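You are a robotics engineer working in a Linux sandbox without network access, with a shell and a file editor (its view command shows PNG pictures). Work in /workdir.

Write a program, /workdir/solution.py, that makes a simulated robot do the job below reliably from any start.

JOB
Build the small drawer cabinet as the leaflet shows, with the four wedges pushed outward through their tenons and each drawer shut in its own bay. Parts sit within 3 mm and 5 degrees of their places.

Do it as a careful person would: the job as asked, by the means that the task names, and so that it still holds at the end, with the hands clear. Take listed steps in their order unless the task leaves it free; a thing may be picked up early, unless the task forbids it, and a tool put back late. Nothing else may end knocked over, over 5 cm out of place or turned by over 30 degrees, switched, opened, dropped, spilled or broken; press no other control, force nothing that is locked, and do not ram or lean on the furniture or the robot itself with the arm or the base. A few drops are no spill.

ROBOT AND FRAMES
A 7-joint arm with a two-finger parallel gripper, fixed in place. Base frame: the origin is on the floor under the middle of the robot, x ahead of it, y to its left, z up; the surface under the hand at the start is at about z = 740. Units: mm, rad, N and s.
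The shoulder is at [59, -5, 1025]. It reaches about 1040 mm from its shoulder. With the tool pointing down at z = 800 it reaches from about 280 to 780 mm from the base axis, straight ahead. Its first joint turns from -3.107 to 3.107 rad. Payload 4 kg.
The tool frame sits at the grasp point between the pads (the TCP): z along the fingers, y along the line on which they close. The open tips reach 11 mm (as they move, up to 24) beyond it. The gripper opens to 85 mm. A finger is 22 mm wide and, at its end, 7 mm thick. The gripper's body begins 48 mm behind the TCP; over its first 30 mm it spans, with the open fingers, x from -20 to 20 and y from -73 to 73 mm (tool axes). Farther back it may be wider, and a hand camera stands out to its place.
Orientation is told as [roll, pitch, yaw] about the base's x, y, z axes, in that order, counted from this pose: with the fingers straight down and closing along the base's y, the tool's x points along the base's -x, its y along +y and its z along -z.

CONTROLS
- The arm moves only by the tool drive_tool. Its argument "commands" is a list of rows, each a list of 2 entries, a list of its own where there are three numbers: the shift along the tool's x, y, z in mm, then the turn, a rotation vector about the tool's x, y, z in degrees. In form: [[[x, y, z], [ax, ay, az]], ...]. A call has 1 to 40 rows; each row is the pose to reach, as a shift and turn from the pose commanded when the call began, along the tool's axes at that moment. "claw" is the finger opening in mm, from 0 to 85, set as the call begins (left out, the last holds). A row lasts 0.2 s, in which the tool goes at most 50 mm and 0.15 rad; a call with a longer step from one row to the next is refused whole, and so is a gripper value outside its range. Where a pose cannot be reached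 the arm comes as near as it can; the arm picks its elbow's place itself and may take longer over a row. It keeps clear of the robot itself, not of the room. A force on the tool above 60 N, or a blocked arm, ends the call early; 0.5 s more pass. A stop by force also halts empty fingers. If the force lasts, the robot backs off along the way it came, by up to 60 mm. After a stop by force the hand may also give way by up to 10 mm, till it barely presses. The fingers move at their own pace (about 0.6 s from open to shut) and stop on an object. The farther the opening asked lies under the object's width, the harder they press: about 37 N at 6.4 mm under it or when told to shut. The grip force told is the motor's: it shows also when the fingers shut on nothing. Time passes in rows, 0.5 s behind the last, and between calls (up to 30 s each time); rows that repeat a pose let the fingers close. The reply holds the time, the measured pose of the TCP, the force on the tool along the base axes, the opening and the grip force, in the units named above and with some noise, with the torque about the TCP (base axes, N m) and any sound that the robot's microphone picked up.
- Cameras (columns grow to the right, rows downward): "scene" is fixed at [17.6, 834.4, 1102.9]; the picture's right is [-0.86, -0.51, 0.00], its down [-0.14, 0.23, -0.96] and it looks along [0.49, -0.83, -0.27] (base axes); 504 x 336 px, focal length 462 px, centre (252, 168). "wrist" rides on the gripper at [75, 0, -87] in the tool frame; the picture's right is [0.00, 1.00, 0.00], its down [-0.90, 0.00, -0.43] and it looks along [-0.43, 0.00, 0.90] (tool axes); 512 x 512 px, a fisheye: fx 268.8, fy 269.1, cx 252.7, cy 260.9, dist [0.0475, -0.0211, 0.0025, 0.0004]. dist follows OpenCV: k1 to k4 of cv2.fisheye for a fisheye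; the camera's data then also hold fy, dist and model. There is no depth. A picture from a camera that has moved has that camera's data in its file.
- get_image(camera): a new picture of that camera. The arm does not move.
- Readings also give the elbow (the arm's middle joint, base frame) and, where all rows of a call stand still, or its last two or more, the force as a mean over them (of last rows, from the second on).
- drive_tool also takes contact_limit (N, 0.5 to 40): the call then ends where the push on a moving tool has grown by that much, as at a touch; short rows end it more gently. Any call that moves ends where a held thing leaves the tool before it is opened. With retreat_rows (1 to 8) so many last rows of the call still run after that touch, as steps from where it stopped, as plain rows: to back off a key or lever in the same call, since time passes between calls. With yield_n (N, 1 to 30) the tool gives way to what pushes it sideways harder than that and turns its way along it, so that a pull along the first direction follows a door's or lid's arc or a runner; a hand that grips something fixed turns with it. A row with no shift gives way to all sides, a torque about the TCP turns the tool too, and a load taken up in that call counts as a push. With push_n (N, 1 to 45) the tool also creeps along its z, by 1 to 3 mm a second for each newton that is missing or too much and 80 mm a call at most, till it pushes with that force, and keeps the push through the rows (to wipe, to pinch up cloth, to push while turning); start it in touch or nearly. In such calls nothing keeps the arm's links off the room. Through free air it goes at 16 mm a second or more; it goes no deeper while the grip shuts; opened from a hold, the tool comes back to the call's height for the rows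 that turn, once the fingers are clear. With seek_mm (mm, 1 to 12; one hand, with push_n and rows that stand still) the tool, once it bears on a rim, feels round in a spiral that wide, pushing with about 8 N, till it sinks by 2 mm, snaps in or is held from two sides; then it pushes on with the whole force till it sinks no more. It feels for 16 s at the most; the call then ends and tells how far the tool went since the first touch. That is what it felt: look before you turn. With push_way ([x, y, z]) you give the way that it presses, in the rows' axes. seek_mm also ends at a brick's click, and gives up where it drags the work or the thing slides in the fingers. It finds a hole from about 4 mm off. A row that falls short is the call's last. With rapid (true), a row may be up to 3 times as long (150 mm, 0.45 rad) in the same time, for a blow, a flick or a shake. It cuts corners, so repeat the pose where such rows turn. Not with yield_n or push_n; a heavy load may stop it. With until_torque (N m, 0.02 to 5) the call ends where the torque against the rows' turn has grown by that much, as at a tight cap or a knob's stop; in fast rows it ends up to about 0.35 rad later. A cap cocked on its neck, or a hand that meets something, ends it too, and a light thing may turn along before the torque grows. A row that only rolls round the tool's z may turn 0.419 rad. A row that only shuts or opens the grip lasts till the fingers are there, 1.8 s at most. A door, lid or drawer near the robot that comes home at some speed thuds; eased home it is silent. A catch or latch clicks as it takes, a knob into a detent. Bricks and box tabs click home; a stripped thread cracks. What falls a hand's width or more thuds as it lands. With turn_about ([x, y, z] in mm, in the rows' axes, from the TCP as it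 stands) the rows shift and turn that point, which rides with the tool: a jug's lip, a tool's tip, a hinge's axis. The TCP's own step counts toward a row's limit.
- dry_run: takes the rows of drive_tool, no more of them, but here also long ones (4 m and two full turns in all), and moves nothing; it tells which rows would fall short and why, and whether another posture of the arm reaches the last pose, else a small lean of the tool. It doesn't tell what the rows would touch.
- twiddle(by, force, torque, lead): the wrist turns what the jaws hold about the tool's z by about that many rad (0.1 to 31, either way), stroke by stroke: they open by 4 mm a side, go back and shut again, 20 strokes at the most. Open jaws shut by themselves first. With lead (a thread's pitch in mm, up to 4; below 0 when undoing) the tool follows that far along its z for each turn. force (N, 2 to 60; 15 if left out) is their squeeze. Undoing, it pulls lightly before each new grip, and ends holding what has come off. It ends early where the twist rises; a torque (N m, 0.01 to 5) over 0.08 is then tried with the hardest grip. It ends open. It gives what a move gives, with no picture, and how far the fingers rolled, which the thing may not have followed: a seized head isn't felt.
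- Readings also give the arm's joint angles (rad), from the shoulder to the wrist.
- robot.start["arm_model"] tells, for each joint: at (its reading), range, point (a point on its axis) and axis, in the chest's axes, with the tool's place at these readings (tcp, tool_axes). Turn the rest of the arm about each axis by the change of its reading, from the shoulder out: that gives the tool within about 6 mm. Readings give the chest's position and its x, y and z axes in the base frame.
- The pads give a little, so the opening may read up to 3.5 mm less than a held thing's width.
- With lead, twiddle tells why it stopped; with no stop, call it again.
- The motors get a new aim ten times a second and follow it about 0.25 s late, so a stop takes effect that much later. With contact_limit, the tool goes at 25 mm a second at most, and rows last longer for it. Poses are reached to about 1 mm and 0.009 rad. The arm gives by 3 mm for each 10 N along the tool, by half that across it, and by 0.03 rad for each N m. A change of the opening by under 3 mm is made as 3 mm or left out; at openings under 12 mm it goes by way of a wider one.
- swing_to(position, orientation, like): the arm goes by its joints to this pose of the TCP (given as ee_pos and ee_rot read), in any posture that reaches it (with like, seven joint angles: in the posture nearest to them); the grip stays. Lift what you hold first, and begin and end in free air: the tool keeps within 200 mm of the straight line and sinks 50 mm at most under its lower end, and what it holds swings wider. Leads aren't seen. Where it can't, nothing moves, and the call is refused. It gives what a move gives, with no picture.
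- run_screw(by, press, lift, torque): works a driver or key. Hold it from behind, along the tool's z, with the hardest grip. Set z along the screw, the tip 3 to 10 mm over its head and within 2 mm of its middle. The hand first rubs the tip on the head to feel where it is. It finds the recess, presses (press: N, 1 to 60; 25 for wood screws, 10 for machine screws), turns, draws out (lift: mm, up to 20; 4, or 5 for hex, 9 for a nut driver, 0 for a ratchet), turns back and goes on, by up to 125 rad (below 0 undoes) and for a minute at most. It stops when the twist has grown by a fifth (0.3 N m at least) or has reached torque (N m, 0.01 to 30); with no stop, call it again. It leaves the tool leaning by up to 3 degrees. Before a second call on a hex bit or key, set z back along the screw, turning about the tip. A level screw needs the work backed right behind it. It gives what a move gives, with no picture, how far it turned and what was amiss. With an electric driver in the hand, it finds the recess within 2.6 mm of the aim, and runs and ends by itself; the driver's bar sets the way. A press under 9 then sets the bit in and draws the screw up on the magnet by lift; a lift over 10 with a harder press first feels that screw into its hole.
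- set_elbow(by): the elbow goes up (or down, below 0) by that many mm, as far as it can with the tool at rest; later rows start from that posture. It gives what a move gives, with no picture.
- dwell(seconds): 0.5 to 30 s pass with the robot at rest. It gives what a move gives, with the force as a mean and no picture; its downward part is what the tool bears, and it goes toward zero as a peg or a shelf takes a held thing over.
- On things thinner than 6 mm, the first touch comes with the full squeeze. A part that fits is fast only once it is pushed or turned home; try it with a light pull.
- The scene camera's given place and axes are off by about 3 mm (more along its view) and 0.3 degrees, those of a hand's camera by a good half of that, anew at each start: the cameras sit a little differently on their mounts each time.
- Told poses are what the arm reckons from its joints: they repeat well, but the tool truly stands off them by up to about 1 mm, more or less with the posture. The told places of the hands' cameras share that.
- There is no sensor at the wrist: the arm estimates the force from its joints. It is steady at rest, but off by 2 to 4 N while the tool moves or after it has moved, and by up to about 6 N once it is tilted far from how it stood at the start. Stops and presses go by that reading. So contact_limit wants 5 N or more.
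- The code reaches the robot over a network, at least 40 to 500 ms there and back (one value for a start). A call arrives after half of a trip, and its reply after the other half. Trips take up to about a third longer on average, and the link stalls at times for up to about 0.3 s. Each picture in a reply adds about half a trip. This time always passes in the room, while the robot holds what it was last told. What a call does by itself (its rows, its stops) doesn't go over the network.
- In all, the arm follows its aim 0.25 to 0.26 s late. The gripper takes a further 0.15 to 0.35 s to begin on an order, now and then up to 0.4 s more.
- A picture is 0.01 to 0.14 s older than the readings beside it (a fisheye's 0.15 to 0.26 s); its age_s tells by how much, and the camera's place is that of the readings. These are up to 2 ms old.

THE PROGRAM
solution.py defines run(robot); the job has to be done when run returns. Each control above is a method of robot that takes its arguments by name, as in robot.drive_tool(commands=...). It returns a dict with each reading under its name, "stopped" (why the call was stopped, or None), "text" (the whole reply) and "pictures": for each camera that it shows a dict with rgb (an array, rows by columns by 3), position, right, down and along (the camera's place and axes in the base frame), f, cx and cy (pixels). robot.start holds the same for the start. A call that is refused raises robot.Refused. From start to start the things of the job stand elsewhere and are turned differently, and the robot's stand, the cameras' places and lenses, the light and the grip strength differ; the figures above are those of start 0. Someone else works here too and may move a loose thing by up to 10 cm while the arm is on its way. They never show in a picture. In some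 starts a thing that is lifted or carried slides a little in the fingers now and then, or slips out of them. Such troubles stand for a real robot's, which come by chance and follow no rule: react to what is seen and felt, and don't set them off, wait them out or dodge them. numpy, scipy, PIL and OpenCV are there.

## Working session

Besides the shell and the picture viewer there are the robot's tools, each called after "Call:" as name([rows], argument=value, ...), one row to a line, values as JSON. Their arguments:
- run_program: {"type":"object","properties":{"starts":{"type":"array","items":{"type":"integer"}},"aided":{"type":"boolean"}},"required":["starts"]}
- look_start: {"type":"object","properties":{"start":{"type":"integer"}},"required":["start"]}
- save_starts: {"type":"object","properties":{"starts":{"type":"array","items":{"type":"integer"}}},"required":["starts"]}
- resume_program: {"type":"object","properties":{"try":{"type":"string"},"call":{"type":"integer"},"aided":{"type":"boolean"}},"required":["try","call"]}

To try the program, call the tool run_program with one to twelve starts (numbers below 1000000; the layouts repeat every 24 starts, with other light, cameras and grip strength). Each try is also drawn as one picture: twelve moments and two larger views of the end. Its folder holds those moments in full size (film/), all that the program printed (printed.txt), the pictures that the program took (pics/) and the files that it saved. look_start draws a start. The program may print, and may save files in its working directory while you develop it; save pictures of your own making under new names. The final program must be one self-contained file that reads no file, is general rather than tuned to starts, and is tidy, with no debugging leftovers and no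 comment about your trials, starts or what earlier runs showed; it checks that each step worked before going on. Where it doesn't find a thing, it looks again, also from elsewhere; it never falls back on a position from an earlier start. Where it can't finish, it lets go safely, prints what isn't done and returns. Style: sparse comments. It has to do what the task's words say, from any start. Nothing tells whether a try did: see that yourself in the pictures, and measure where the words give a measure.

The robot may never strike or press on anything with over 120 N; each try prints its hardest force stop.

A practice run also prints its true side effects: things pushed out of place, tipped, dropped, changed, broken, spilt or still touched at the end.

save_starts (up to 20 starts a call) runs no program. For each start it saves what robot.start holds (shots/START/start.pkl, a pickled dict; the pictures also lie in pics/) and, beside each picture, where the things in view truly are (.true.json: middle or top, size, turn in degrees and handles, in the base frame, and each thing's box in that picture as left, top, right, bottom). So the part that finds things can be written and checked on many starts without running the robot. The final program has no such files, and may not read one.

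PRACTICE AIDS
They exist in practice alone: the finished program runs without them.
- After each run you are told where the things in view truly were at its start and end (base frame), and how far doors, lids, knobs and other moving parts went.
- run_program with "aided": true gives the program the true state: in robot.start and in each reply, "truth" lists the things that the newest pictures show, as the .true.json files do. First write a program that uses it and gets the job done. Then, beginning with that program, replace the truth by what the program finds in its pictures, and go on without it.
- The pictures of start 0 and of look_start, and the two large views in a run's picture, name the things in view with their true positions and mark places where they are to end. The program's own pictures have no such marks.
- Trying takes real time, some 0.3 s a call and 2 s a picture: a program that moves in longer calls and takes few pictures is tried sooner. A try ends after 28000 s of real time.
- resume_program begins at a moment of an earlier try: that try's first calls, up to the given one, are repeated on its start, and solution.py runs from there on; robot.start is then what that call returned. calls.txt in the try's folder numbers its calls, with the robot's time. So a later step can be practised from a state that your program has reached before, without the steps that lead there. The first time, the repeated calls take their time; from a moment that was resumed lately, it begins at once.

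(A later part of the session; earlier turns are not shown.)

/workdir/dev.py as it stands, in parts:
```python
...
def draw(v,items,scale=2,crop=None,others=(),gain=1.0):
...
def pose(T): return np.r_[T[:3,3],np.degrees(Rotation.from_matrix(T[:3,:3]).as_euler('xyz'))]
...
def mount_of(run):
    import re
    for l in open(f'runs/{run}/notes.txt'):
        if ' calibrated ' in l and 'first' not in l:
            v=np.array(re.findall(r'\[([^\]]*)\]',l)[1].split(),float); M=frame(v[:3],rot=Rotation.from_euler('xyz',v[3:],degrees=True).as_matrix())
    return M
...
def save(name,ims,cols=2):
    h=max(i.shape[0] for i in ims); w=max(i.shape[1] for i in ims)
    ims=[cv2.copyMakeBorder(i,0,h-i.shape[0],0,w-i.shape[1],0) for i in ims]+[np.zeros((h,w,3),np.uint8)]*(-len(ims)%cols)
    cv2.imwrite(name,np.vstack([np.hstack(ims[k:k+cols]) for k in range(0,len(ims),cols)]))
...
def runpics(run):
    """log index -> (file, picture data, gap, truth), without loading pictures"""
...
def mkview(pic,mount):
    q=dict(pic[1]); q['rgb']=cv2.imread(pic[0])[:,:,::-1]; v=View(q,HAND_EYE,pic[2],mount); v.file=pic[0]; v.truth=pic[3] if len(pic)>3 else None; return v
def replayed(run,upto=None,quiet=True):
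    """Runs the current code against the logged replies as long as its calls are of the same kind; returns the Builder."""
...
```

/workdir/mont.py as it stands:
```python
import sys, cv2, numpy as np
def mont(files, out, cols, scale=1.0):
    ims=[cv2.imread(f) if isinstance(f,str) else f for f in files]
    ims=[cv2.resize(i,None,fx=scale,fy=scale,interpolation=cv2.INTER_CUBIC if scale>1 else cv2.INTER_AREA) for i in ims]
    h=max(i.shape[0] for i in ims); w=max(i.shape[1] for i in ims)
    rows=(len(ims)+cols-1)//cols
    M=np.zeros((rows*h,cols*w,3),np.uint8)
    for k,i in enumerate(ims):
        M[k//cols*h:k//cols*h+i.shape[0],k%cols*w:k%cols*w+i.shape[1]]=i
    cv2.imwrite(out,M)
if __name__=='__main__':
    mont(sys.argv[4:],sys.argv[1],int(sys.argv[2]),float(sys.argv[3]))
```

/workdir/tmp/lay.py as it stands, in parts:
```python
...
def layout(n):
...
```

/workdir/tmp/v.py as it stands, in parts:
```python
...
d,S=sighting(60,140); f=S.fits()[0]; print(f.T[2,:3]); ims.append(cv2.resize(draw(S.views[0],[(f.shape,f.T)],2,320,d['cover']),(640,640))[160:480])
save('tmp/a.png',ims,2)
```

```bash
cd /workdir && cat src/d_arm*
```

```text
# ---------------------------------------------------------------- the arm

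class Trouble(Exception):
    """A step didn't work out."""


class Unseen(Trouble):
    """There is no place to look at a thing from."""


class Failure(Exception):
    """The job can't go on."""


def tool_pose(x, y, z, heading, tilt):
    """The fingers close along a level line, and lean by tilt towards the heading of the camera's side."""
    c, s, ct, st = np.cos(heading), np.sin(heading), np.cos(tilt), np.sin(tilt)
    return np.array([[c * ct, s, c * st, x], [s * ct, -c, s * st, y], [st, 0, -ct, z], [0, 0, 0, 1]])


def tool_state(T):
    heading = np.arctan2(T[0, 1], -T[1, 1])
    return np.r_[T[:3, 3], heading, np.arctan2(T[0, 2] * np.cos(heading) + T[1, 2] * np.sin(heading), -T[2, 2])]


def between(A, B, share):
    turn = Rotation.from_matrix(A[:3, :3].T @ B[:3, :3]).as_rotvec()
    return frame(A[:3, 3] + share * (B - A)[:3, 3], rot=A[:3, :3] @ spin(turn * share))


def line(A, B, step=35.0, turn=7.4):
    """Poses from just after A up to B, in steps of so many mm and degrees at the most."""
    count = int(max(1, *np.ceil(np.divide(apart(A, B), (step, turn)))))
    return [between(A, B, k / count) for k in range(1, count + 1)]


# the robot's own mast and the head on it
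MAST = Boxes([(frame(), (-50, -40, 149, 159, 700, 1600)), (frame(), (-70, 40, 75, 285, 1455, 1590))])


def flipped(q):
    """Whether the forearm is twisted round, with the wrist bent against it."""
    return q[5] < 0 and abs(q[4]) > 1.5


class Chain:
    """The joints. They follow a path as the arm does, by the least joint motion."""

    def __init__(self, start):
        model = start['arm_model']
        chest = frame(start['chest position'], rot=np.array(start['chest axes']).T)
        self.at, self.range = np.array(model['at']), np.array(model['range'])
        self.points, self.axes = apply(chest, model['point']), unit(np.array(model['axis']) @ chest[:3, :3].T)
        self.tool = chest @ frame(model['tcp'], rot=Rotation.from_matrix(np.array(model['tool_axes']).T).as_matrix())
        self.shoulder = np.r_[self.points[0, :2], self.points[1, 2]]
        self.hand = np.linalg.norm(self.points[5] - self.tool[:3, 3])
        self.range += np.outer([0.05, 0.05, 0.05, 0.03, 0.08, 0.04, 0], (1, -1))
        self.range[3, 0] = 0.22

    def forward(self, q):
        R, t, points, axes = np.eye(3), np.zeros(3), [], []
        for point, axis, turn in zip(self.points, self.axes, spin(self.axes * (q - self.at)[:, None])):
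            points.append(R @ point + t)
            axes.append(R @ axis)
            R = R @ turn
            t = points[-1] - R @ point
        return frame(t, rot=R) @ self.tool, np.array(points), np.array(axes)

    def follow(self, q, T):
        """The joints and their places at a nearby pose, or None where one comes to its end."""
        before = q
        for _ in range(6):
            now, points, axes = self.forward(q)
            error = np.r_[(T - now)[:3, 3] / 1000, Rotation.from_matrix(T[:3, :3] @ now[:3, :3].T).as_rotvec()]
            if np.abs(error).max() < 0.002:
                fine = (q >= self.range[:, 0]).all() and (q <= self.range[:, 1]).all()
                return (q, points) if fine and np.abs(q - before).max() < 0.7 else None
            J = np.hstack([np.cross(axes, now[:3, 3] - points) / 1000, axes]).T
            step = J.T @ np.linalg.solve(J @ J.T + 1e-6 * np.eye(6), error)
            if not self.range[6, 0] < q[6] + step[6] < self.range[6, 1]:
                J[:, 6] = 0
                step = J.T @ np.linalg.solve(J @ J.T + 1e-6 * np.eye(6), error)
            q = q + step
        return None

    def wrist(self, T):
        """With the elbow up: the wrist's distance from the shoulder, and the forearm's axes, along and inward."""
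        wrist = T[:3, 3] - self.hand * T[:3, 2] - self.shoulder
        d = np.linalg.norm(wrist)
        c = np.clip((d * d + FOREARM ** 2 - UPPER_ARM ** 2) / (2 * d * FOREARM), -1, 1)
        s, out, up = np.sqrt(1 - c * c), wrist / d, unit(Z - wrist * wrist[2] / d ** 2)
        return d, c * out - s * up, -s * out - c * up

    def slack(self, T):
        """By how many mm the wrist lies within the arm's reach."""
        d, forearm, _ = self.wrist(T)
        return min(d - 250, 728 - d, 200 * (1.97 - np.arccos(np.clip(forearm @ T[:3, 2], -1, 1))))

    def strain(self, T):
        """A price for a wrist that is straight or bent backwards, where its joints spin."""
        _, forearm, inward = self.wrist(T)
        return 6 * max(0, 0.35 - np.arctan2(inward @ T[:3, 2], forearm @ T[:3, 2]))

    def sag(self, q):
        """How far the elbow can rise with the wrist at rest, without coming near the mast."""
        points = self.forward(q)[1]
        axis = unit(points[5] - self.shoulder)
        hub = self.shoulder + axis * (axis @ (points[3] - self.shoulder))
        top = hub + unit(Z - axis * axis[2]) * np.linalg.norm(points[3] - hub)
        near = MAST.distance(np.array([top, points[3]])).min(0)
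        return top[2] - points[3, 2] if near[0] > min(70, near[1]) else 0.0

    def polar(self, point):
        x, y = point[:2] - self.shoulder[:2]
        return np.hypot(x, y), np.arctan2(y, x)

    def place(self, radius, azimuth):
        return self.shoulder[0] + radius * np.cos(azimuth), self.shoulder[1] + radius * np.sin(azimuth)


class Planner:
    """Finds a way for a body (balls in the tool's frame) among solids."""

    def __init__(self, chain, solids, body, step, hazard=None):
        self.chain, self.solids, self.body, self.step, self.hazard = chain, solids, body, step, hazard
        self.random = np.random.default_rng(0)

    def clearance(self, T, enough=30.0):
        return self.solids.clearance(np.c_[apply(T, self.body[:, :3]), self.body[:, 3]], enough)

    def posture(self, q, poses):
        """The joints after the poses, or None where the arm can't follow or its links come too near."""
        def links(points):
            return np.vstack([np.linspace(points[2], points[3], 3), np.linspace(points[3], points[5], 6)[1:]])

        least = min(63, MAST.distance(links(self.chain.forward(q)[1])).min() - 1)
        for T in poses:
            found = self.chain.follow(q, T)
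            if found is None:
                return None
            q, points = found[0], links(found[1])
            if MAST.distance(points).min() < least or self.solids.clearance(np.c_[points, np.full(8, 58.0)]) < 5:
                return None
        return q

    def sketch(self, a, b):
        """A random way between two states in radius, azimuth, height, heading and tilt."""
        pick, chance = self.random.uniform, lambda p: self.random.random() < p
        b = b.copy()
        if chance(0.35):
            b[3] -= 2 * np.pi * np.sign(b[3] - a[3] + 1e-9)
        low = min(a[2], b[2])
        height = low + (max(1150, a[2], b[2]) - low) * pick() ** 2
        rise, sink, out, back = a.copy(), b.copy(), a.copy(), b.copy()
        for near, via in ((rise, out), (sink, back)):
            if chance(0.5):
                via[0] = pick(340, 640)
            if chance(0.25):
                via[1] += pick(-0.4, 0.4)
            if chance(0.3):
                via[4] *= pick(-0.2, 0.6)
            if height < via[2] and chance(0.35):
                near[:2], via[2] = via[:2], height
            else:
                via[2] = max(via[2], height)
                near[2] += (via[2] - near[2]) * self.random.choice([0, 1, pick()])
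        if chance(0.5):
            out[3], back[3] = a[3] + np.sort(pick(0, 1, 2)) * (b[3] - a[3])
        return np.array([a, rise, out, back, sink, b])

    def lengths(self, way):
        d = np.diff(way, axis=0)
        shift = np.sqrt(d[:, 0] ** 2 + (d[:, 1] * np.maximum(way[1:, 0], way[:-1, 0])) ** 2 + d[:, 2] ** 2)
        return np.maximum(shift / self.step, np.hypot(d[:, 3], d[:, 4]) / 0.13)

    def effort(self, way):
        if self.hazard is None:
            return np.ceil(self.lengths(way)).sum()
        radius, azimuth, height = np.linspace(way[:-1], way[1:], 7).T[:3]
        return self.lengths(way) @ (1 + self.hazard(np.stack([*self.chain.place(radius, azimuth), height], -1)).mean(1))

    def route(self, q, A, B, then=(), easy=False):
        """Poses from A to B, from where the arm can go on through the poses then. Without q, joints don't count."""
        def clear(way, margin):
            counts = np.ceil(self.lengths(way) - 1e-6).astype(int)
            states = [s for p, r, n in zip(way, way[1:], counts) for s in np.linspace(p, r, n + 1)[1:]]
            poses = [tool_pose(*self.chain.place(*s[:2]), *s[2:]) for s in states[:-1]]
            if not self.blocked(poses, ends, margin, 0.12):
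                poses = [T for P, Q in zip([A] + poses, poses + [B]) for T in line(P, Q, 48)]
                return None if self.blocked(self.close_passes([A] + poses), ends, 4, 0.04) else poses

        def followed(poses, twists):
            if q is None:
                return True
            last = self.posture(q, poses + after)
            return (last is not None and flipped(last) <= flipped(q)
                    and (np.abs(last[[2, 4]]) < np.maximum(twists, np.abs(q[[2, 4]]))).all())

        a, b = (np.r_[self.chain.polar(s), s[2:]] for s in (tool_state(A), tool_state(B)))
        b[3] = a[3] + wrap(b[3] - a[3])
        ways = sorted([np.array([a, b])] + [self.sketch(a, b) for _ in range(600)], key=self.effort)
        ends = [(T[:3, 3], T[:3, :3], self.clearance(T) - 1) for T in (A, B)]
        after = [T for P, Q in zip([B, *then], then) for T in line(P, Q)]
        for margin, twists in ((22, (1.5, 1.5)), (10, (1.5, 2.2)), (5, (2.2, 3.0)))[:1 if easy else 3]:
            misses, skip = {}, {}
            for k, way in enumerate(ways):
                turn = round(way[-1, 3], 2)
                poses = k >= skip.get(turn, 0) and clear(way, margin)
                if poses and followed(poses, twists):
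                    for other in self.variants(way) if self.hazard and len(way) > 2 else ():
                        safer = clear(other, margin)
                        if safer and followed(safer, twists):
                            way[:], poses = other, safer
                    return poses
                if poses:
                    misses[turn] = misses.get(turn, 0) + 1
                    skip[turn] = k + 4 * misses[turn]
        return None

    def variants(self, way):
        """Ways that take less effort than a way does at the time, and differ less and less from it."""
        for size in np.linspace(1.2, 0.3, 320):
            other, first = way.copy(), self.random.integers(1, 5)
            step = size * self.random.normal(size=5) * (50, 0.09, 50, 0.4, 0.15) * (self.random.random(5) < 0.45)
            other[first:min(5, first + self.random.integers(1, 5))] += step
            if self.effort(other) < 0.99 * self.effort(way):
                yield other

    def close_passes(self, poses):
        """More poses in those steps in which a thin thing could be skipped."""
        gaps = [self.clearance(T) for T in poses]
        return [T for P, Q, a, b in zip(poses, poses[1:], gaps, gaps[1:]) if a + b < apart(P, Q) @ np.array([1, 2.5])
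                for T in line(P, Q, 6, 2)[:-1]]

    def blocked(self, poses, ends, margin, growth):
        """Whether a pose comes too near. From the ends on, the gap has to grow to the margin."""
        for k in self.random.permutation(len(poses)):
            T = poses[k]
            need = min(margin, *(gap + growth * (np.linalg.norm(T[:3, 3] - p) + 40 * np.abs(T[:3, :3] - R).max())
                                 for p, R, gap in ends))
            if self.chain.slack(T) < 0 or self.clearance(T, margin) < need:
                return True
        return False


class Arm:
    """The robot's controls, and the pose that it was last told to take (aim)."""

    def __init__(self, robot):
        self.robot, self.chain, self.mount = robot, Chain(robot.start), np.eye(4)
        self.read(robot.start)
        self.aim, self.raised = self.tool, None
        hand_eye = inv(self.tool) @ camera_pose(robot.start['pictures']['wrist'])
        self.hand_eye = HAND_EYE if np.less(apart(hand_eye, HAND_EYE), (2.5, 0.6)).all() else hand_eye

    def read(self, reply):
        self.tool = frame(reply['ee_pos'], rot=Rotation.from_euler('xyz', reply['ee_rot']).as_matrix() @ READ_ZERO)
        self.gap, self.q = reply['finger_gap'], np.array(reply['joint angles'])
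        self.force, self.reply = np.array(reply['force']), reply

    def drive(self, poses, **options):
        """Goes through the poses and tells whether it got to the last."""
        for first in range(0, len(poses), 40):
            start = self.aim
            rows = [inv(start) @ T for T in poses[first:first + 40]]
            commands = [[T[:3, 3].tolist(), Rotation.from_matrix(T[:3, :3]).as_rotvec(degrees=True).tolist()]
                        for T in rows]
            self.read(self.robot.drive_tool(commands=commands, **options))
            last = start @ rows[-1]
            self.aim = frame(last[:3, 3], rot=Rotation.from_matrix(last[:3, :3]).as_matrix())
            shift, turn = apart(self.aim, self.tool)
            if self.reply['stopped'] or shift > 7 or turn > 4:
                note('stop', self.reply['stopped'], 'off %.1f %.1f' % (shift, turn), self.force, self.q)  # dbg
                self.aim = self.halt([start] + poses[first:first + 40])
                return False
        return True

    def halt(self, poses):
        """The aim after a stop: on the poses' line, as far along as the tool got."""
        way = [T for A, B in zip(poses, poses[1:]) for T in line(A, B, 0.3 if apart(A, self.tool)[0] < 12 else 50)]
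        nearest = min(way, key=lambda T: np.linalg.norm((T - self.tool)[:3, 3]))
        return nearest if np.less(apart(nearest, self.tool), (2.5, 1.5)).all() else self.tool

    def settle(self):
        """In free air: draws the remembered aim towards the measured pose."""
        step = inv(self.aim) @ self.tool
        self.aim = nudged(self.aim, 0.25 * np.r_[step[:3, 3], Rotation.from_matrix(step[:3, :3]).as_rotvec()])

    def glide(self, poses, **options):
        """Like drive, but it sets off and comes to rest gently."""
        poses = [between(self.aim, poses[0], 0.35)] + poses
        return self.drive(poses[:-1] + [between(*poses[-2:], 0.7)] + poses[-1:] * 2, **options)

    def move(self, T, step=30.0, **options):
        return self.glide(line(self.aim, T, step), **options)

    def claw(self, opening):
        self.drive([self.aim], claw=float(opening))

    def raise_elbow(self):
        sag = self.chain.sag(self.q)
        if sag > 15 and self.reply is not self.raised:
            before = self.q  # dbg
            self.read(self.robot.set_elbow(by=float(min(sag + 5, 400))))
            self.raised = self.reply
            note('elbow', round(sag), round(self.chain.sag(self.q)), before, self.q, pose(inv(self.aim) @ self.tool))  # dbg
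            if apart(self.aim, self.tool)[0] > 2.5:
                self.aim = self.tool

    def swing(self, T, like):
        angles = Rotation.from_matrix(T[:3, :3] @ READ_ZERO).as_euler('xyz')
        self.read(self.robot.swing_to(position=T[:3, 3].tolist(), orientation=angles.tolist(),
                                      like=list(map(float, like))))
        self.aim = T if apart(T, self.tool)[0] < 4 else self.tool

    def untwisting(self):
        """The postures in which a twisted forearm turns back, with the wrist nearly straight."""
        q = self.q
        postures = [np.r_[q[:5], 0.25 * np.sign(q[5]), q[6]], np.r_[q[:4], 0, 0.25, np.clip(wrap(q[4] + q[6]), -3, 3)]]
        return [(self.chain.forward(posture)[0], posture) for posture in postures] if abs(q[4]) > 1.5 else []

    def stand_up(self, T):
        """Goes to a high pose with the elbow up."""
        azimuth = self.chain.polar(T[:3, 3])[1]
        self.swing(T, [azimuth, 0.35, 0, 1.4, 0, 1.4, wrap(tool_state(T)[3] - azimuth)])

    def calibrate(self, view):
        """Corrects the camera's told place by where the open fingers show. Tells whether they do."""
        view, limits = view.of_hand(), spread(6, 6, 6, 0.3, 0.3, 0.3)
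        fit = Fit([view], pads_shape(), view.tool, limits, (), self.hand_eye[:3, 3])
        fit = Fit([view], pads_shape(), fit.T, limits, (), self.hand_eye[:3, 3], False)
        if fit.score > 0.7:
            self.mount[:] = inv(view.told) @ view.tool @ inv(fit.T) @ view.told
        note('calibrated', round(fit.score, 2), pose(self.mount))  # dbg
        return fit.score > 0.7

    def look(self):
        view = View(self.robot.get_image(camera='wrist')['pictures']['wrist'], self.hand_eye, self.gap, self.mount)
        self.tool = view.tool
        return view
```

```bash
cd /workdir && cat dev.py && cat debug.py | head -120 && cat nt.sh gr.sh rs.sh mk.sh
```

```text
import glob, json, os, pickle, sys, time
src=''.join(open(f).read() for f in sorted(glob.glob('/workdir/src/*.py')))
exec(compile(src,'src','exec'),globals())
np.set_printoptions(precision=2,suppress=True,linewidth=170)
from mont import mont
from lib0 import loadpic
CAM=frame((75,0,-87),rot=np.array([[0,1,0],[-0.9015,0,-0.4328],[-0.4328,0,0.9015]]).T)
def oldview(f,gap,mount):
    p=loadpic(f); ax=np.array([p[k] for k in('right','down','along')]).T
    return View(p,CAM,gap,mount)
def draw(v,items,scale=2,crop=None,others=(),gain=1.0):
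    rgb=255*(v.rgb/255)**(1/gain)
    im=cv2.resize(np.clip(rgb,0,255).astype(np.uint8)[:,:,::-1],None,fx=scale,fy=scale,interpolation=cv2.INTER_CUBIC).copy()
    cs,_=cv2.findContours(v.open,cv2.RETR_LIST,cv2.CHAIN_APPROX_NONE)
    cv2.drawContours(im,[c*scale for c in cs],-1,(255,0,0),1)
    alluv=[]
    for shape,T in items:
        e=Edges(v,shape,T,list(others),4)
        if not e.count: continue
        o,w=e.match(1.0); alluv.append(e.uv)
        for uv,ww in zip(e.uv,w):
            cv2.circle(im,tuple(((uv+0.5)*scale-0.5).round().astype(int).tolist()),1,(0,255,0) if ww>0.4 else (0,0,255),-1)
    if crop and alluv:
        u=np.vstack(alluv); c=(u.min(0)+u.max(0))/2; c=np.clip(c,crop/2,512-crop/2); x0,y0=((c-crop/2)*scale).astype(int)
        im=im[y0:y0+crop*scale,x0:x0+crop*scale]
    return im
def pose(T): return np.r_[T[:3,3],np.degrees(Rotation.from_matrix(T[:3,:3]).as_euler('xyz'))]
def orth(view,o,u,v,ur,vr,S=6,tick=10,gain=1.0):
    o,u,v=[np.array(a,float) for a in (o,u,v)]
    U,V=np.meshgrid(np.arange(ur[0]*S,ur[1]*S)/S,np.arange(vr[0]*S,vr[1]*S)/S)
    uv=view.project(o+U[...,None]*u+V[...,None]*v).astype(np.float32)
    im=cv2.remap(view.rgb[:,:,::-1],uv[...,0],uv[...,1],cv2.INTER_CUBIC)
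    im=np.clip(255*(np.clip(im,0,255)/255.)**(1/gain),0,255).astype(np.uint8).copy()
    for a in range(int(np.ceil(ur[0]/tick))*tick,int(ur[1]),tick):
        x=int((a-ur[0])*S); cv2.putText(im,str(a),(x-10,12),0,0.4,(255,255,0),1)
        for b in range(int(np.ceil(vr[0]/tick))*tick,int(vr[1]),tick):
            y=int((b-vr[0])*S); cv2.drawMarker(im,(x,y),(255,0,255),0,5,1)
    for b in range(int(np.ceil(vr[0]/tick))*tick,int(vr[1]),tick):
        cv2.putText(im,str(b),(0,int((b-vr[0])*S)+4),0,0.4,(255,255,0),1)
    return im
KIND={'cabinet plinth':('plinth',0),'left cabinet side':('left side',24),'right cabinet side':('right side',24),'white back panel':('back',6),'brown divider':('divider',10),'lipped shelf':('shelf',0),'crested top board':('top',0),'dark wedge':('wedge',0),'blue drawer':('blue drawer',0),'red drawer':('red drawer',0),'yellow drawer':('yellow drawer',0)}
def truth_pose(t):
    kind,z=KIND[t['name']]; T=frame(t['centre'][:2]+[TABLE+z],t['yaw']-(90 if kind=='wedge' else 0))
    if kind in DRAWERS: T=T@frame((0,8,0))
    return kind,T
def truths(lists):
    out=[]
    for l in lists:
        for t in l:
            if t['name'] not in KIND: continue
            k,T=truth_pose(t)
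            if not any(k==k2 and apart(T,T2)[0]<8 for k2,T2 in out): out.append((k,T))
    return out
def survey(run):
    L=pickle.load(open(f'runs/{run}/log.pkl','rb')); fs=sorted(glob.glob(f'runs/{run}/pics/*_wrist.png'))[1:]
    mount=np.eye(4); return [View(loadpic(f),HAND_EYE,0,mount) for f in fs], truths([d['truth'] for _,_,d in L if 'truth' in d]), L
def shape_of(k): return SHAPES[k]
def note(*a): print(*a)
def versus(*a): return ''
def runviews(run,mount=None):
    """log index (1-based count as in notes) -> View"""
    L=pickle.load(open(f'runs/{run}/log.pkl','rb')); fs=sorted(glob.glob(f'runs/{run}/pics/*_wrist.png'))
    mount=np.eye(4) if mount is None else mount; gap=85; out={}; metas=[(f,json.load(open(f[:-4]+'.json'))) for f in fs]
    for i,(n,kw,d) in enumerate(L):
        gap=d.get('finger_gap',gap)
        if n=='get_image' and 'wrist' in d.get('pictures',{}):
            p=d['pictures']['wrist']; k=min(range(len(metas)),key=lambda k:np.abs(np.array(metas[k][1]['position'])-p['position']).sum()+abs(int(os.path.basename(metas[k][0])[:3])-i)*1e-3)
            q=dict(p); q['rgb']=cv2.imread(metas[k][0])[:,:,::-1]; v=View(q,HAND_EYE,gap,mount); v.truth=d.get('truth'); v.file=metas[k][0]; out[i+1]=v
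    return out,L
def mount_of(run):
    import re
    for l in open(f'runs/{run}/notes.txt'):
        if ' calibrated ' in l and 'first' not in l:
            v=np.array(re.findall(r'\[([^\]]*)\]',l)[1].split(),float); M=frame(v[:3],rot=Rotation.from_euler('xyz',v[3:],degrees=True).as_matrix())
    return M
def P(*v): return frame(v[:3],rot=Rotation.from_euler('xyz',v[3:],degrees=True).as_matrix())
def save(name,ims,cols=2):
    h=max(i.shape[0] for i in ims); w=max(i.shape[1] for i in ims)
    ims=[cv2.copyMakeBorder(i,0,h-i.shape[0],0,w-i.shape[1],0) for i in ims]+[np.zeros((h,w,3),np.uint8)]*(-len(ims)%cols)
    cv2.imwrite(name,np.vstack([np.hstack(ims[k:k+cols]) for k in range(0,len(ims),cols)]))
def offline(run,stage):
    """A Builder restored from a checkpoint, without a robot."""
    s=pickle.load(open(f'runs/{run}/state_{stage:02d}.pkl','rb'))
    class R: start=dict(s['start'],pictures={'wrist':s['wrist']})
    b=Builder(R); d=open('/workdir/debug.py').read(); g=dict(globals()); exec(d[d.index('def restore'):d.index('def resumed')],g); g['restore'](b,s); return b
def surveyed(run):
    """A Builder with the layout of the first truth lists, without a robot."""
    V,L=runviews(run,mount_of(run)); vs=[V[k] for k in V if 5<k<17]
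    st=dict(L[0][2])
    class R: start=st
    b=Builder(R); b.finder=f=Finder(vs[:2]); f.depth_doubt=0; lay=b.layout
    tr=truths([d['truth'] for _,_,d in L[:19] if 'truth' in d])
    T=[T for k,T in tr if k=='left side'][0]; room=frame((*T[:2,3],TABLE),yaw_of(T))@frame((117,0,0))
    lay.furnish(room); lay.things=[Thing(k,T,racked=k in('left side','right side','back','divider')) for k,T in tr]
    lay.cabinet=[t for t in lay.things if t.kind=='plinth'][0]
    lay.furniture+=f.leaflet(vs,room,lay.cover()); return b,V,L
def runpics(run):
    """log index -> (file, picture data, gap, truth), without loading pictures"""
    L=pickle.load(open(f'runs/{run}/log.pkl','rb')); fs=sorted(glob.glob(f'runs/{run}/pics/*_wrist.png'))
    pos=np.array([json.load(open(f[:-4]+'.json'))['position'] for f in fs]); num=np.array([int(os.path.basename(f).split('_')[0]) for f in fs]); gap=85; out={}
    for i,(n,kw,d) in enumerate(L):
        gap=d.get('finger_gap',gap)
        if n=='get_image' and 'wrist' in d.get('pictures',{}):
            p=d['pictures']['wrist']; k=(np.abs(pos-p['position']).sum(1)+abs(num-i)*1e-3).argmin(); out[i+1]=(fs[k],p,gap,d.get('truth'))
    return out,L
def mkview(pic,mount):
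    q=dict(pic[1]); q['rgb']=cv2.imread(pic[0])[:,:,::-1]; v=View(q,HAND_EYE,pic[2],mount); v.file=pic[0]; v.truth=pic[3] if len(pic)>3 else None; return v
def replayed(run,upto=None,quiet=True):
    """Runs the current code against the logged replies as long as its calls are of the same kind; returns the Builder."""
    pics,L=runpics(run)
    class Stop(BaseException): pass
    class R:
        class Refused(Exception): pass
        start=dict(L[0][2]); k=0
        def __getattr__(s,name):
            def call(**kw):
                R.k+=1
                if R.k>=len(L) or L[R.k][0]!=name or (upto and R.k>=upto): raise Stop()
                d=dict(L[R.k][2])
                if 'refused' in d: raise R.Refused(d['refused'])
                if R.k+1 in pics: d['pictures']={'wrist':dict(pics[R.k+1][1],rgb=cv2.imread(pics[R.k+1][0])[:,:,::-1])}
                return d
            return call
    g=globals(); old=g['note']
    g.update(resumed=lambda b:False,experiment=lambda b:None,checkpoint=lambda b:False,dump=lambda *a:None)
    import traceback; g['traceback']=traceback
    if quiet: g['note']=lambda *a:None
    b=Builder(R())
    try: b.work()
    except Stop: pass
    except Failure as e: print('Failure',e)
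    finally: g['note']=old
    b.calls=R.k; return b


# ---------------------------------------------------------------- debugging
import pickle, time, traceback, warnings
warnings.simplefilter('ignore')
np.set_printoptions(precision=2, suppress=True, linewidth=200)
REC = None
def pose(T): return np.r_[T[:3, 3], np.degrees(Rotation.from_matrix(T[:3, :3]).as_euler('xyz'))]
def note(*a):
    if REC is not None:
        s = '[%d %.0f] ' % (len(REC.log), max([d.get('clock', 0) for _, _, d in REC.log[-6:]])) + ' '.join(str(x) for x in a)
        REC.notes.append(s)
        if REC.echo: print(s)
class Recorder:
    def __init__(s, robot, echo=False):
        s.robot, s.start, s.Refused, s.log, s.notes, s.echo = robot, robot.start, robot.Refused, [], [], echo
        s.due, s.random = None, np.random.default_rng()
        s.keep('start', {}, robot.start)
    def keep(s, name, kw, d):
        e = dict(d); e['pictures'] = {c: {k: v for k, v in p.items() if k != 'rgb'} for c, p in (d.get('pictures') or {}).items()}
        s.log.append((name, kw, e))
    def __getattr__(s, name):
        def call(**kw):
            if name == 'drive_tool' and DROP and (d := s.dropped(kw)): return d
            try: d = getattr(s.robot, name)(**kw)
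            except s.Refused as e:
                s.log.append((name, kw, {'refused': str(e)})); note('REFUSED', e); raise
            s.keep(name, kw, d); return d
        return call
    def dropped(s, kw):
        b = BUILDER
        if b is None or not b.gripping(): s.due = None; return
        now = max(d.get('clock', 0) for _, _, d in s.log[-6:])
        if s.due is None:
            p = DROP.get(b.held.kind.split()[-1], 0) * 0.5 ** getattr(b.held, 'drops', 0)
            s.due = now + s.random.uniform(0.6, 7.5) if s.random.random() < p else np.inf
        k = max(1, int((s.due - now) / 0.2)) if s.due < np.inf else 999
        if k > len(kw['commands']) or 'contact_limit' in kw or 'claw' in kw: return
        b.held.drops = getattr(b.held, 'drops', 0) + 1; s.due = np.inf; still = [[[0, 0, 0], [0, 0, 0]]]
        for more in (dict(commands=kw['commands'][:k]), dict(commands=still, claw=min(85.0, b.grip.width + 8.0)), dict(commands=still * 2, claw=0.0)):
            d = s.robot.drive_tool(**more); s.keep('drive_tool', more, d)
        note('DROP', b.held.kind, np.round(d['ee_pos']), 'gap', d['finger_gap'])
        return dict(d, stopped='test: the held thing left the tool')
    def truth(s):
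        return [d['truth'] for _, _, d in s.log if 'truth' in d]
plain_run = run
def run(robot):
    global REC
    REC = Recorder(robot)
    if STATE is not None: REC.start = dict(STATE['start'], pictures={'wrist': STATE['wrist']})
    t = time.time(); c = time.process_time()
    try: plain_run(REC)
    except Exception: note(traceback.format_exc()); print(traceback.format_exc()[-150:])
    finally:
        note('wall %.0f cpu %.0f' % (time.time() - t, time.process_time() - c))
        pickle.dump(REC.log, open('log.pkl', 'wb')); open('notes.txt', 'w').write('\n'.join(REC.notes) + '\n')
LIMIT = 99
NAMES = {'plinth': ('cabinet plinth', 12), 'left side': ('left cabinet side', 86.5), 'right side': ('right cabinet side', 86.5), 'back': ('white back panel', 75.5), 'divider': ('brown divider', 24.5),
         'shelf': ('lipped shelf', 11.5), 'top': ('crested top board', 29), 'wedge': ('dark wedge', 8), **{d: (d, 20) for d in DRAWERS}}
def versus(thing, T=None):
    if REC is None or not REC.truth(): return ''
    T = thing.T if T is None else T; name, z = NAMES[thing.kind]; c = apply(T, (0, -8 if thing.kind in DRAWERS else 0, z))
    ts = [t for t in REC.truth()[-1] if t['name'] == name]
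    if not ts: return ''
    t = min(ts, key=lambda t: np.linalg.norm(c - t['centre']))
    if np.linalg.norm(c - t['centre']) > 30: return 'true?'
    return 'err %s %.0f tilt %s' % (np.round(c - t['centre'], 1), np.degrees(wrap(np.radians(yaw_of(T) + 90 * (thing.kind == 'wedge') - t['yaw']))), t['tilt'])
STATE = None
def checkpoint(b):
    L = b.layout
    plain = {k: v for k, v in vars(b).items() if k not in ('arm', 'chain', 'layout', 'finder', 'held', 'hold', 'grip', 'gripped', 'feet', 'fitted', 'plan', 'view', 'seat', 'askew')}
    plain['fitted'] = {k: (f.thing.kind, tuple(f.grip), f.turn) for k, f in b.fitted.items()}
    state = dict(wrist={k: v for k, v in REC.start['pictures']['wrist'].items() if k != 'rgb'}, start={k: v for k, v in REC.start.items() if k not in ('pictures', 'truth')} if STATE is None else STATE['start'], aim=b.arm.aim, mount=b.arm.mount, hand_eye=b.arm.hand_eye, finder=vars(b.finder),
                 room=L.room, walls=L.walls, furniture=L.furniture, things=[(t is L.cabinet, {k: v for k, v in vars(t).items() if k != 'shape'}) for t in L.things], plain=plain,
                 q=b.arm.q, gap=b.arm.gap, tool=b.arm.tool)
    calls = sum('refused' not in d for _, _, d in REC.log) - 1
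    pickle.dump(state, open('state_%02d.pkl' % b.done, 'wb')); note('CHECKPOINT', b.done, 'calls', calls)
    return b.done >= LIMIT
def restore(b, s):
    b.arm.aim, b.arm.hand_eye, b.arm.q, b.arm.gap, b.arm.tool = s['aim'], s['hand_eye'], s['q'], s['gap'], s['tool']; b.arm.mount[:] = s['mount']
    b.finder = Finder.__new__(Finder); vars(b.finder).update(s['finder']); vars(b).update(s['plain'])
    b.fitted = {k: Fitted(Thing(f[0], np.eye(4)), Grip(*f[1]), f[2]) for k, f in b.fitted.items()}
    L = b.layout; L.room, L.walls, L.furniture, L.things = s['room'], s['walls'], s['furniture'], []
    L.leaflet = L.furniture[4:]
    for is_cabinet, d in s['things']:
        t = Thing(d['kind'], d['T']); vars(t).update(d); L.things.append(t)
        if is_cabinet: L.cabinet, t.shape = t, STAGES[b.done]
def resumed(b):
    if STATE is None: return False
    restore(b, STATE); experiment(b); return True
BUILDER = None
DROP = {}
def experiment(b):
    global BUILDER
    BUILDER = b
    if SKEW:
        now, tool_for, put_in = [0, 0], Builder.tool_for, Builder.put_in
        def put(self, seat, *a):
            now[:] = (SKEW.get(seat.kind) or [(0, 0)]).pop(0); note('SKEW', now)
            return put_in(self, seat, *a)
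        Builder.put_in, Builder.tool_for = put, lambda self, T: tool_for(self, shifted(T, (*now, 0)))
SKEW = {}
def dump(b, thing, views, reach):
    L = b.layout; n = len(REC.log); cover = [t for t in L.things if t is not thing]
    truth = [t for t in (REC.truth() or [[]])[-1] if t['name'] == NAMES[thing.kind][0]]
    pickle.dump(dict(kind=thing.kind, T=thing.T, centre=thing.centre, room=L.room, walls=L.walls, cover=L.cover(thing), slots=b.slots(thing), table=b.finder.table, truth=truth,
                     tools=[v.tool for v in views], n=n, reach=reach), open('dump_%03d.pkl' % n, 'wb'))
AFTER = ''
def resumed(b):
    if STATE is None: return False
    restore(b, STATE); experiment(b)
    if AFTER:
        b.arm.read(REC.robot.start); b.arm.aim = b.arm.tool
        def lose(kind, was, now):
            t = min((t for t in b.layout.things if t.kind == kind), key=lambda t: np.linalg.norm(t.centre[:2] - was))
            t.T, t.lost, t.racked = frame((*now, 740)), True, False
        exec(AFTER); b.update()
    return True
#!/bin/bash
# nt.sh run from to
awk -v a=${2:-0} -v b=${3:-9999} '{n=substr($1,2)+0} /^\[/{on=(n>=a&&n<=b)} on' /workdir/runs/$1/notes.txt | sed -E 's/ +/ /g; s/\[ /[/g; s/ \]/]/g; s/stopped in row ([0-9]+): the force on the tool changed by as much as was asked; the commanded pose now lies on the row.s line, as far along as the tool got/touch row \1/; s/([0-9])\. /\1 /g; s/ tilt / t/g' | grep -v '^ *~\|^ *File\|^ *\^' | cut -c1-${W:-220}
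#!/bin/bash
# gr.sh batch: the drops and troubles of a batch, short
for d in /workdir/runs/$1_start${2:-*}; do echo "== $(basename $d)"; grep -E 'DROP|TROUBLE|examine|no route|no view|REFUSED|SLID|REDO|MISS|FAILED|left the tool.*xx|Error' $d/notes.txt | grep -v 'was stopped on its way' | sed -E "s/\['.*//; s/ +/ /g; s/([0-9])\. /\1 /g; s/\[ /[/g; s/ gap .*//" | awk '{k=$0; sub(/^\[[0-9]+ [0-9]+\] /,"",k); if(k!=p) print; p=k}' | cut -c1-${W:-130}; done
#!/bin/bash
# rs.sh run stage [limit]: build a solution that resumes from a saved state
cd /workdir && ./mk.sh ${3:-99} && python3 - <<P
import base64
open('solution.py','a').write("import base64\nSTATE = pickle.loads(base64.b64decode(%r))\n" % base64.b64encode(open('runs/$1/state_%02d.pkl' % $2,'rb').read()))
P
grep "CHECKPOINT $2 " runs/$1/notes.txt
#!/bin/bash
cd /workdir && python3 build.py dbg && sed -i "s/^LIMIT = 99/LIMIT = ${1:-99}/" solution.py
```

```bash
cd /workdir && grep -n "" runs/043_start54/notes.txt | sed -n '/lower shelf/,$p' | cut -c1-210 | head -70
```

```text
174:[162 389] == lower shelf [617.63 -17.64 774.95  -0.83   0.  ] 20 0
175:[163 391] elbow 21 0 [ 0.29  0.81  0.63  1.45 -0.51  1.05  0.96] [ 0.01  0.75  0.12  1.43 -0.09  0.96  0.65] [ 0.26  0.31 -0.33 -0.17  0.03 -0.01]
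176:[165 395] follow shelf 0.63 157 [ 0.89 -0.56  0.    0.    0.   -0.09] 
177:[167 400] gripped shelf gap 5.6 off [-0.16 -0.15 -0.35  0.17 -0.17 -0.04] F [0.2 0.3 2.5]
178:[168 402] room 8.051079673986724
179:[170 406] held shelf 0.59 0.77 132 [-0.55  0.06  0.84  0.03  0.04 -0.  ] [-2.14  0.01 -1.69  0.02  0.35 -0.01]  nominal 
180:[170 406] cabinet 0.48 0.47 385 [ 0.56  0.08 -0.34  0.07] [0.5  0.21 0.16] 
181:[172 409] held shelf 0.75 0.75 135 [ 0.    0.01  0.01  0.02 -0.   -0.01] [-0.    0.01 -0.    0.02 -0.02 -0.01]  nominal 
182:[172 409] cabinet 0.47 0.48 339 [ 0.49  0.13 -0.09  0.06] [0.52 0.13 0.13] 
183:[173 411] ready lower shelf [ 0.28  0.52  0.05  0.03  0.06 -0.11] F [ 0.6  0.  -1.9]
184:[175 414] held shelf 0.76 0.77 133 [ 0.02 -0.01 -0.12 -0.01 -0.04  0.  ] [-0.02 -0.02 -0.28 -0.01 -0.28  0.01]  nominal 
185:[175 414] cabinet 0.48 0.49 261 [ 0.35  0.03 -0.12  0.12] [ 0.41 -0.03  0.34] 
186:[175 414] pushed True F [ 2.2 -0.2 -2.6] missing [-0.74 -0.13  0.64] lean [0.   0.05 0.03] 
187:[177 419] held shelf 0.77 0.78 112 [ 0.03  0.06 -0.29 -0.02  0.06 -0.02] [ 0.02  0.06 -0.28 -0.01  0.36 -0.02]  nominal 
188:[177 419] cabinet 0.45 0.7 87 [-0.1   0.46 -0.02  0.05] [4.1  0.38 0.19] 
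189:[177 419] pushed True F [ 0.   0.2 -1.5] missing [-0.58 -0.07  0.38] lean [-0.08  0.02 -0.05] 
190:[177 419] MISS False -0.13649200245097384
191:[181 432] overlook 0.4 619 [8.25 0.42 0.18] 
192:[181 432] TROUBLE the cabinet is not where it was ['build', 'put_in', 'overlook']
193:[182 465] elbow 53 7 [-0.95  0.6  -1.19  2.18 -0.02  0.27  0.99] [-0.58  0.36 -0.59  2.19 -0.99  0.48  1.92] [-0.09 -0.05 -0.53  0.09 -0.06 -0.1 ]
194:[184 472] held shelf 0.8 0.81 141 [-0.14 -0.05 -0.16  0.    0.18  0.03] [-0.06 -0.05  0.08  0.01  0.55  0.03]  nominal 
195:[190 486] overlook 0.38 1209 [ 0.48 -0.3  -0.01] 
196:[190 486] LEANS right side 0.6067995480578607 4.141428294983106
197:[190 486] LEANS left side 0.5959082570708564 3.8055547235765466
198:[191 490] elbow 34 0 [-0.88  0.52 -1.05  2.18 -0.43  0.3   1.38] [-0.14  0.29 -0.05  2.2  -1.17  0.65  2.07] [ 0.08  0.12 -0.06 -0.05 -0.15 -0.05]
199:[205 527] overlook 0.59 1216 [-0.06  0.07  0.12] 
200:[205 527] follow wedge 0.84 60 [ 1.11 -3.23  0.    0.    0.   -0.63] 
201:[206 531] elbow 18 0 [ 0.92  0.48  0.88  1.55 -0.71  1.12 -2.01] [ 0.44  0.39  0.13  1.53 -0.32  0.97 -2.31] [-0.21  0.29 -0.04  0.07  0.   -0.04]
202:[208 534] follow shelf 0.55 227 [ 0.68  0.04  0.    0.    0.   -0.08] 
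203:[208 534] follow wedge 0.74 72 [-0.72  2.25  0.    0.    0.    0.09] 
204:[208 534] inspect shelf 0.55 0.42 
205:[208 534] == lower shelf [601.77 -11.16 774.95  -0.79   0.  ] 20 0
206:[210 537] follow shelf 0.68 156 [ 1.42 -0.47  0.    0.    0.   -0.05] 
207:[212 542] gripped shelf gap 5.6 off [-0.28 -0.53 -0.45 -0.11  0.11 -0.05] F [ 0.9 -0.2 -1.3]
208:[213 545] room 8.714389915226729
209:[215 549] held shelf 0.62 0.78 126 [-0.26  0.09  1.39  0.05 -0.23 -0.05] [-1.86  0.   -1.12  0.01  0.23 -0.03]  nominal 
210:[215 549] cabinet 0.5 0.51 392 [-0.13  0.11 -0.63 -0.1 ] [-0.1   0.17 -0.23] 
211:[217 551] held shelf 0.77 0.77 133 [-0.   -0.   -0.    0.    0.01  0.  ] [-0.   -0.    0.    0.    0.02  0.  ]  nominal 
212:[217 551] cabinet 0.45 0.45 334 [ 0.08 -0.11 -0.26 -0.05] [ 0.08 -0.13 -0.11] 
213:[218 554] ready lower shelf [ 0.37 -0.53 -0.26  0.13 -0.06 -0.11] F [-0.8 -1.6  0.6]
214:[220 556] held shelf 0.77 0.78 131 [ 0.02 -0.03 -0.13 -0.01 -0.01  0.01] [-0.03 -0.04 -0.29 -0.01 -0.25  0.01]  nominal 
215:[220 556] cabinet 0.46 0.46 264 [-0.08 -0.49 -0.23  0.03] [-0.07 -0.59  0.09] 
216:[220 556] pushed True F [ 3.   0.4 -0.8] missing [-0.41  0.41  0.91] lean [-0.02  0.15  0.07] 
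217:[222 561] held shelf 0.72 0.72 115 [-0.03  0.01 -0.32 -0.02  0.1  -0.04] [-0.02  0.01 -0.19 -0.01  0.62 -0.04]  nominal 
218:[222 561] cabinet 0.47 0.69 80 [ 0.08  0.51 -0.02  0.05] [2.94 0.49 0.23] 
219:[222 561] pushed True F [ 0.1  0.7 -0.9] missing [-0.17  0.23  0.64] lean [0.01 0.03 0.03] 
220:[222 561] MISS False 0.15962220721701692
221:[226 576] overlook 0.4 617 [7.3  0.48 0.12] 
222:[226 576] room 7.812069338616439
223:[227 582] elbow 110 9 [-1.02  0.82 -1.45  2.18  0.87  0.38  0.12] [-0.61  0.36 -0.63  2.2  -0.99  0.46  1.92] [ 0.23 -0.11 -0.1  -0.18  0.24 -0.1 ]
224:[229 588] held shelf 0.8 0.8 127 [-0.23  0.07 -0.31  0.    0.17  0.01] [-0.22  0.07 -0.28  0.01  0.24  0.01]  nominal 
225:[229 588] cabinet 0.2 0.47 387 [ 0.35 -0.87 -0.11  0.06] [-6.28 -0.38 -0.24] 
226:[229 588] MISS False 0.005697082492093406
227:[230 592] elbow 32 0 [ 0.92  0.67  0.85  1.89 -0.63  0.89 -0.41] [ 0.41  0.54  0.08  1.87 -0.05  0.73 -0.96] [-0.43 -0.2  -0.29 -0.06 -0.03 -0.2 ]
228:[232 598] overlook 0.39 616 [ 0.24 -0.03 -0.29] 
229:[232 598] room 7.8345662130207465
230:[233 604] elbow 78 8 [-1.    0.7  -1.33  2.17  0.53  0.3   0.44] [-0.58  0.36 -0.6   2.18 -0.98  0.47  1.89] [ 0.55 -0.22 -0.06 -0.26 -0.15  0.07]
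231:[235 611] held shelf 0.78 0.79 133 [-0.33  0.04 -0.48  0.    0.25  0.02] [-0.31  0.04 -0.43  0.01  0.38  0.02]  nominal 
232:[235 611] cabinet 0.2 0.45 386 [ 0.29 -1.48 -0.12  0.05] [-6.41 -1.14 -0.18] 
233:[237 614] held shelf 0.77 0.77 133 [-0.34  0.02 -0.47  0.    0.23  0.01] [-0.34  0.02 -0.5   0.01  0.24  0.01]  nominal 
234:[237 614] cabinet 0.19 0.39 336 [ 0.17 -0.57 -0.14  0.01] [-6.36 -1.    0.26] 
235:[238 616] ready lower shelf [-0.01 -0.12  0.12  0.13 -0.12  0.04] F [ 0.2 -0.4 -1.8]
236:[240 619] held shelf 0.74 0.74 140 [-0.16 -0.14 -0.56 -0.    0.12 -0.27] [-0.22 -0.13 -0.81  0.   -0.23 -0.26]  nominal 
237:[240 619] cabinet 0.14 0.38 266 [ 0.12 -0.13 -0.09  0.03] [-6.08  3.74  3.32] 
238:[240 619] pushed True F [-0.7 -1.2 -1. ] missing [-1.48  1.44  0.58] lean [0.01 0.09 0.06] 
239:[242 623] held shelf 0.75 0.76 109 [-0.35  0.12 -0.6  -0.01  0.28  0.01] [-0.29  0.13 -0.21 -0.01  1.54 -0.01]  nominal 
240:[242 623] cabinet 0.04 0.18 86 [0.16 0.36 0.   0.02] [3.38 6.61 1.47] 
241:[242 623] pushed True F [-1.5 -3.  -0.7] missing [ 0.2  -0.63  0.58] lean [ 0.12 -0.35 -0.1 ] 
242:[245 631] elbow 60 1 [ 1.04  0.81  1.07  1.57 -0.74  1.21 -0.49] [ 0.56  0.61  0.2   1.55 -0.12  0.99 -1.  ] [-0.11 -0.52 -0.57 -0.1   0.06 -0.07]
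243:[247 634] overlook 0.2 762 [-10.44  10.69   3.63] 
```

```bash
cd /workdir && ./r - <<'E'
from dev import *
run='043_start54'
pics,L=runpics(run); m=mount_of(run)
ims=[]
for n in (172,175,177,181):
    b=replayed(run,n)
    v=mkview(pics[n],m)
    print(n,b.calls,pose(b.layout.cabinet.T))
    ims.append(draw(v,[(b.layout.cabinet.shape,b.layout.cabinet.T)],2))
save('tmp/a.png',[cv2.resize(i,(800,800)) for i in ims],2)
E
```

```text
172 172 [551.3  254.87 740.     0.     0.   -38.27]
175 175 [551.3  254.87 740.     0.     0.   -38.27]
177 177 [551.3  254.87 740.     0.     0.   -38.27]
181 181 [551.3  254.87 740.     0.     0.   -38.27]
```

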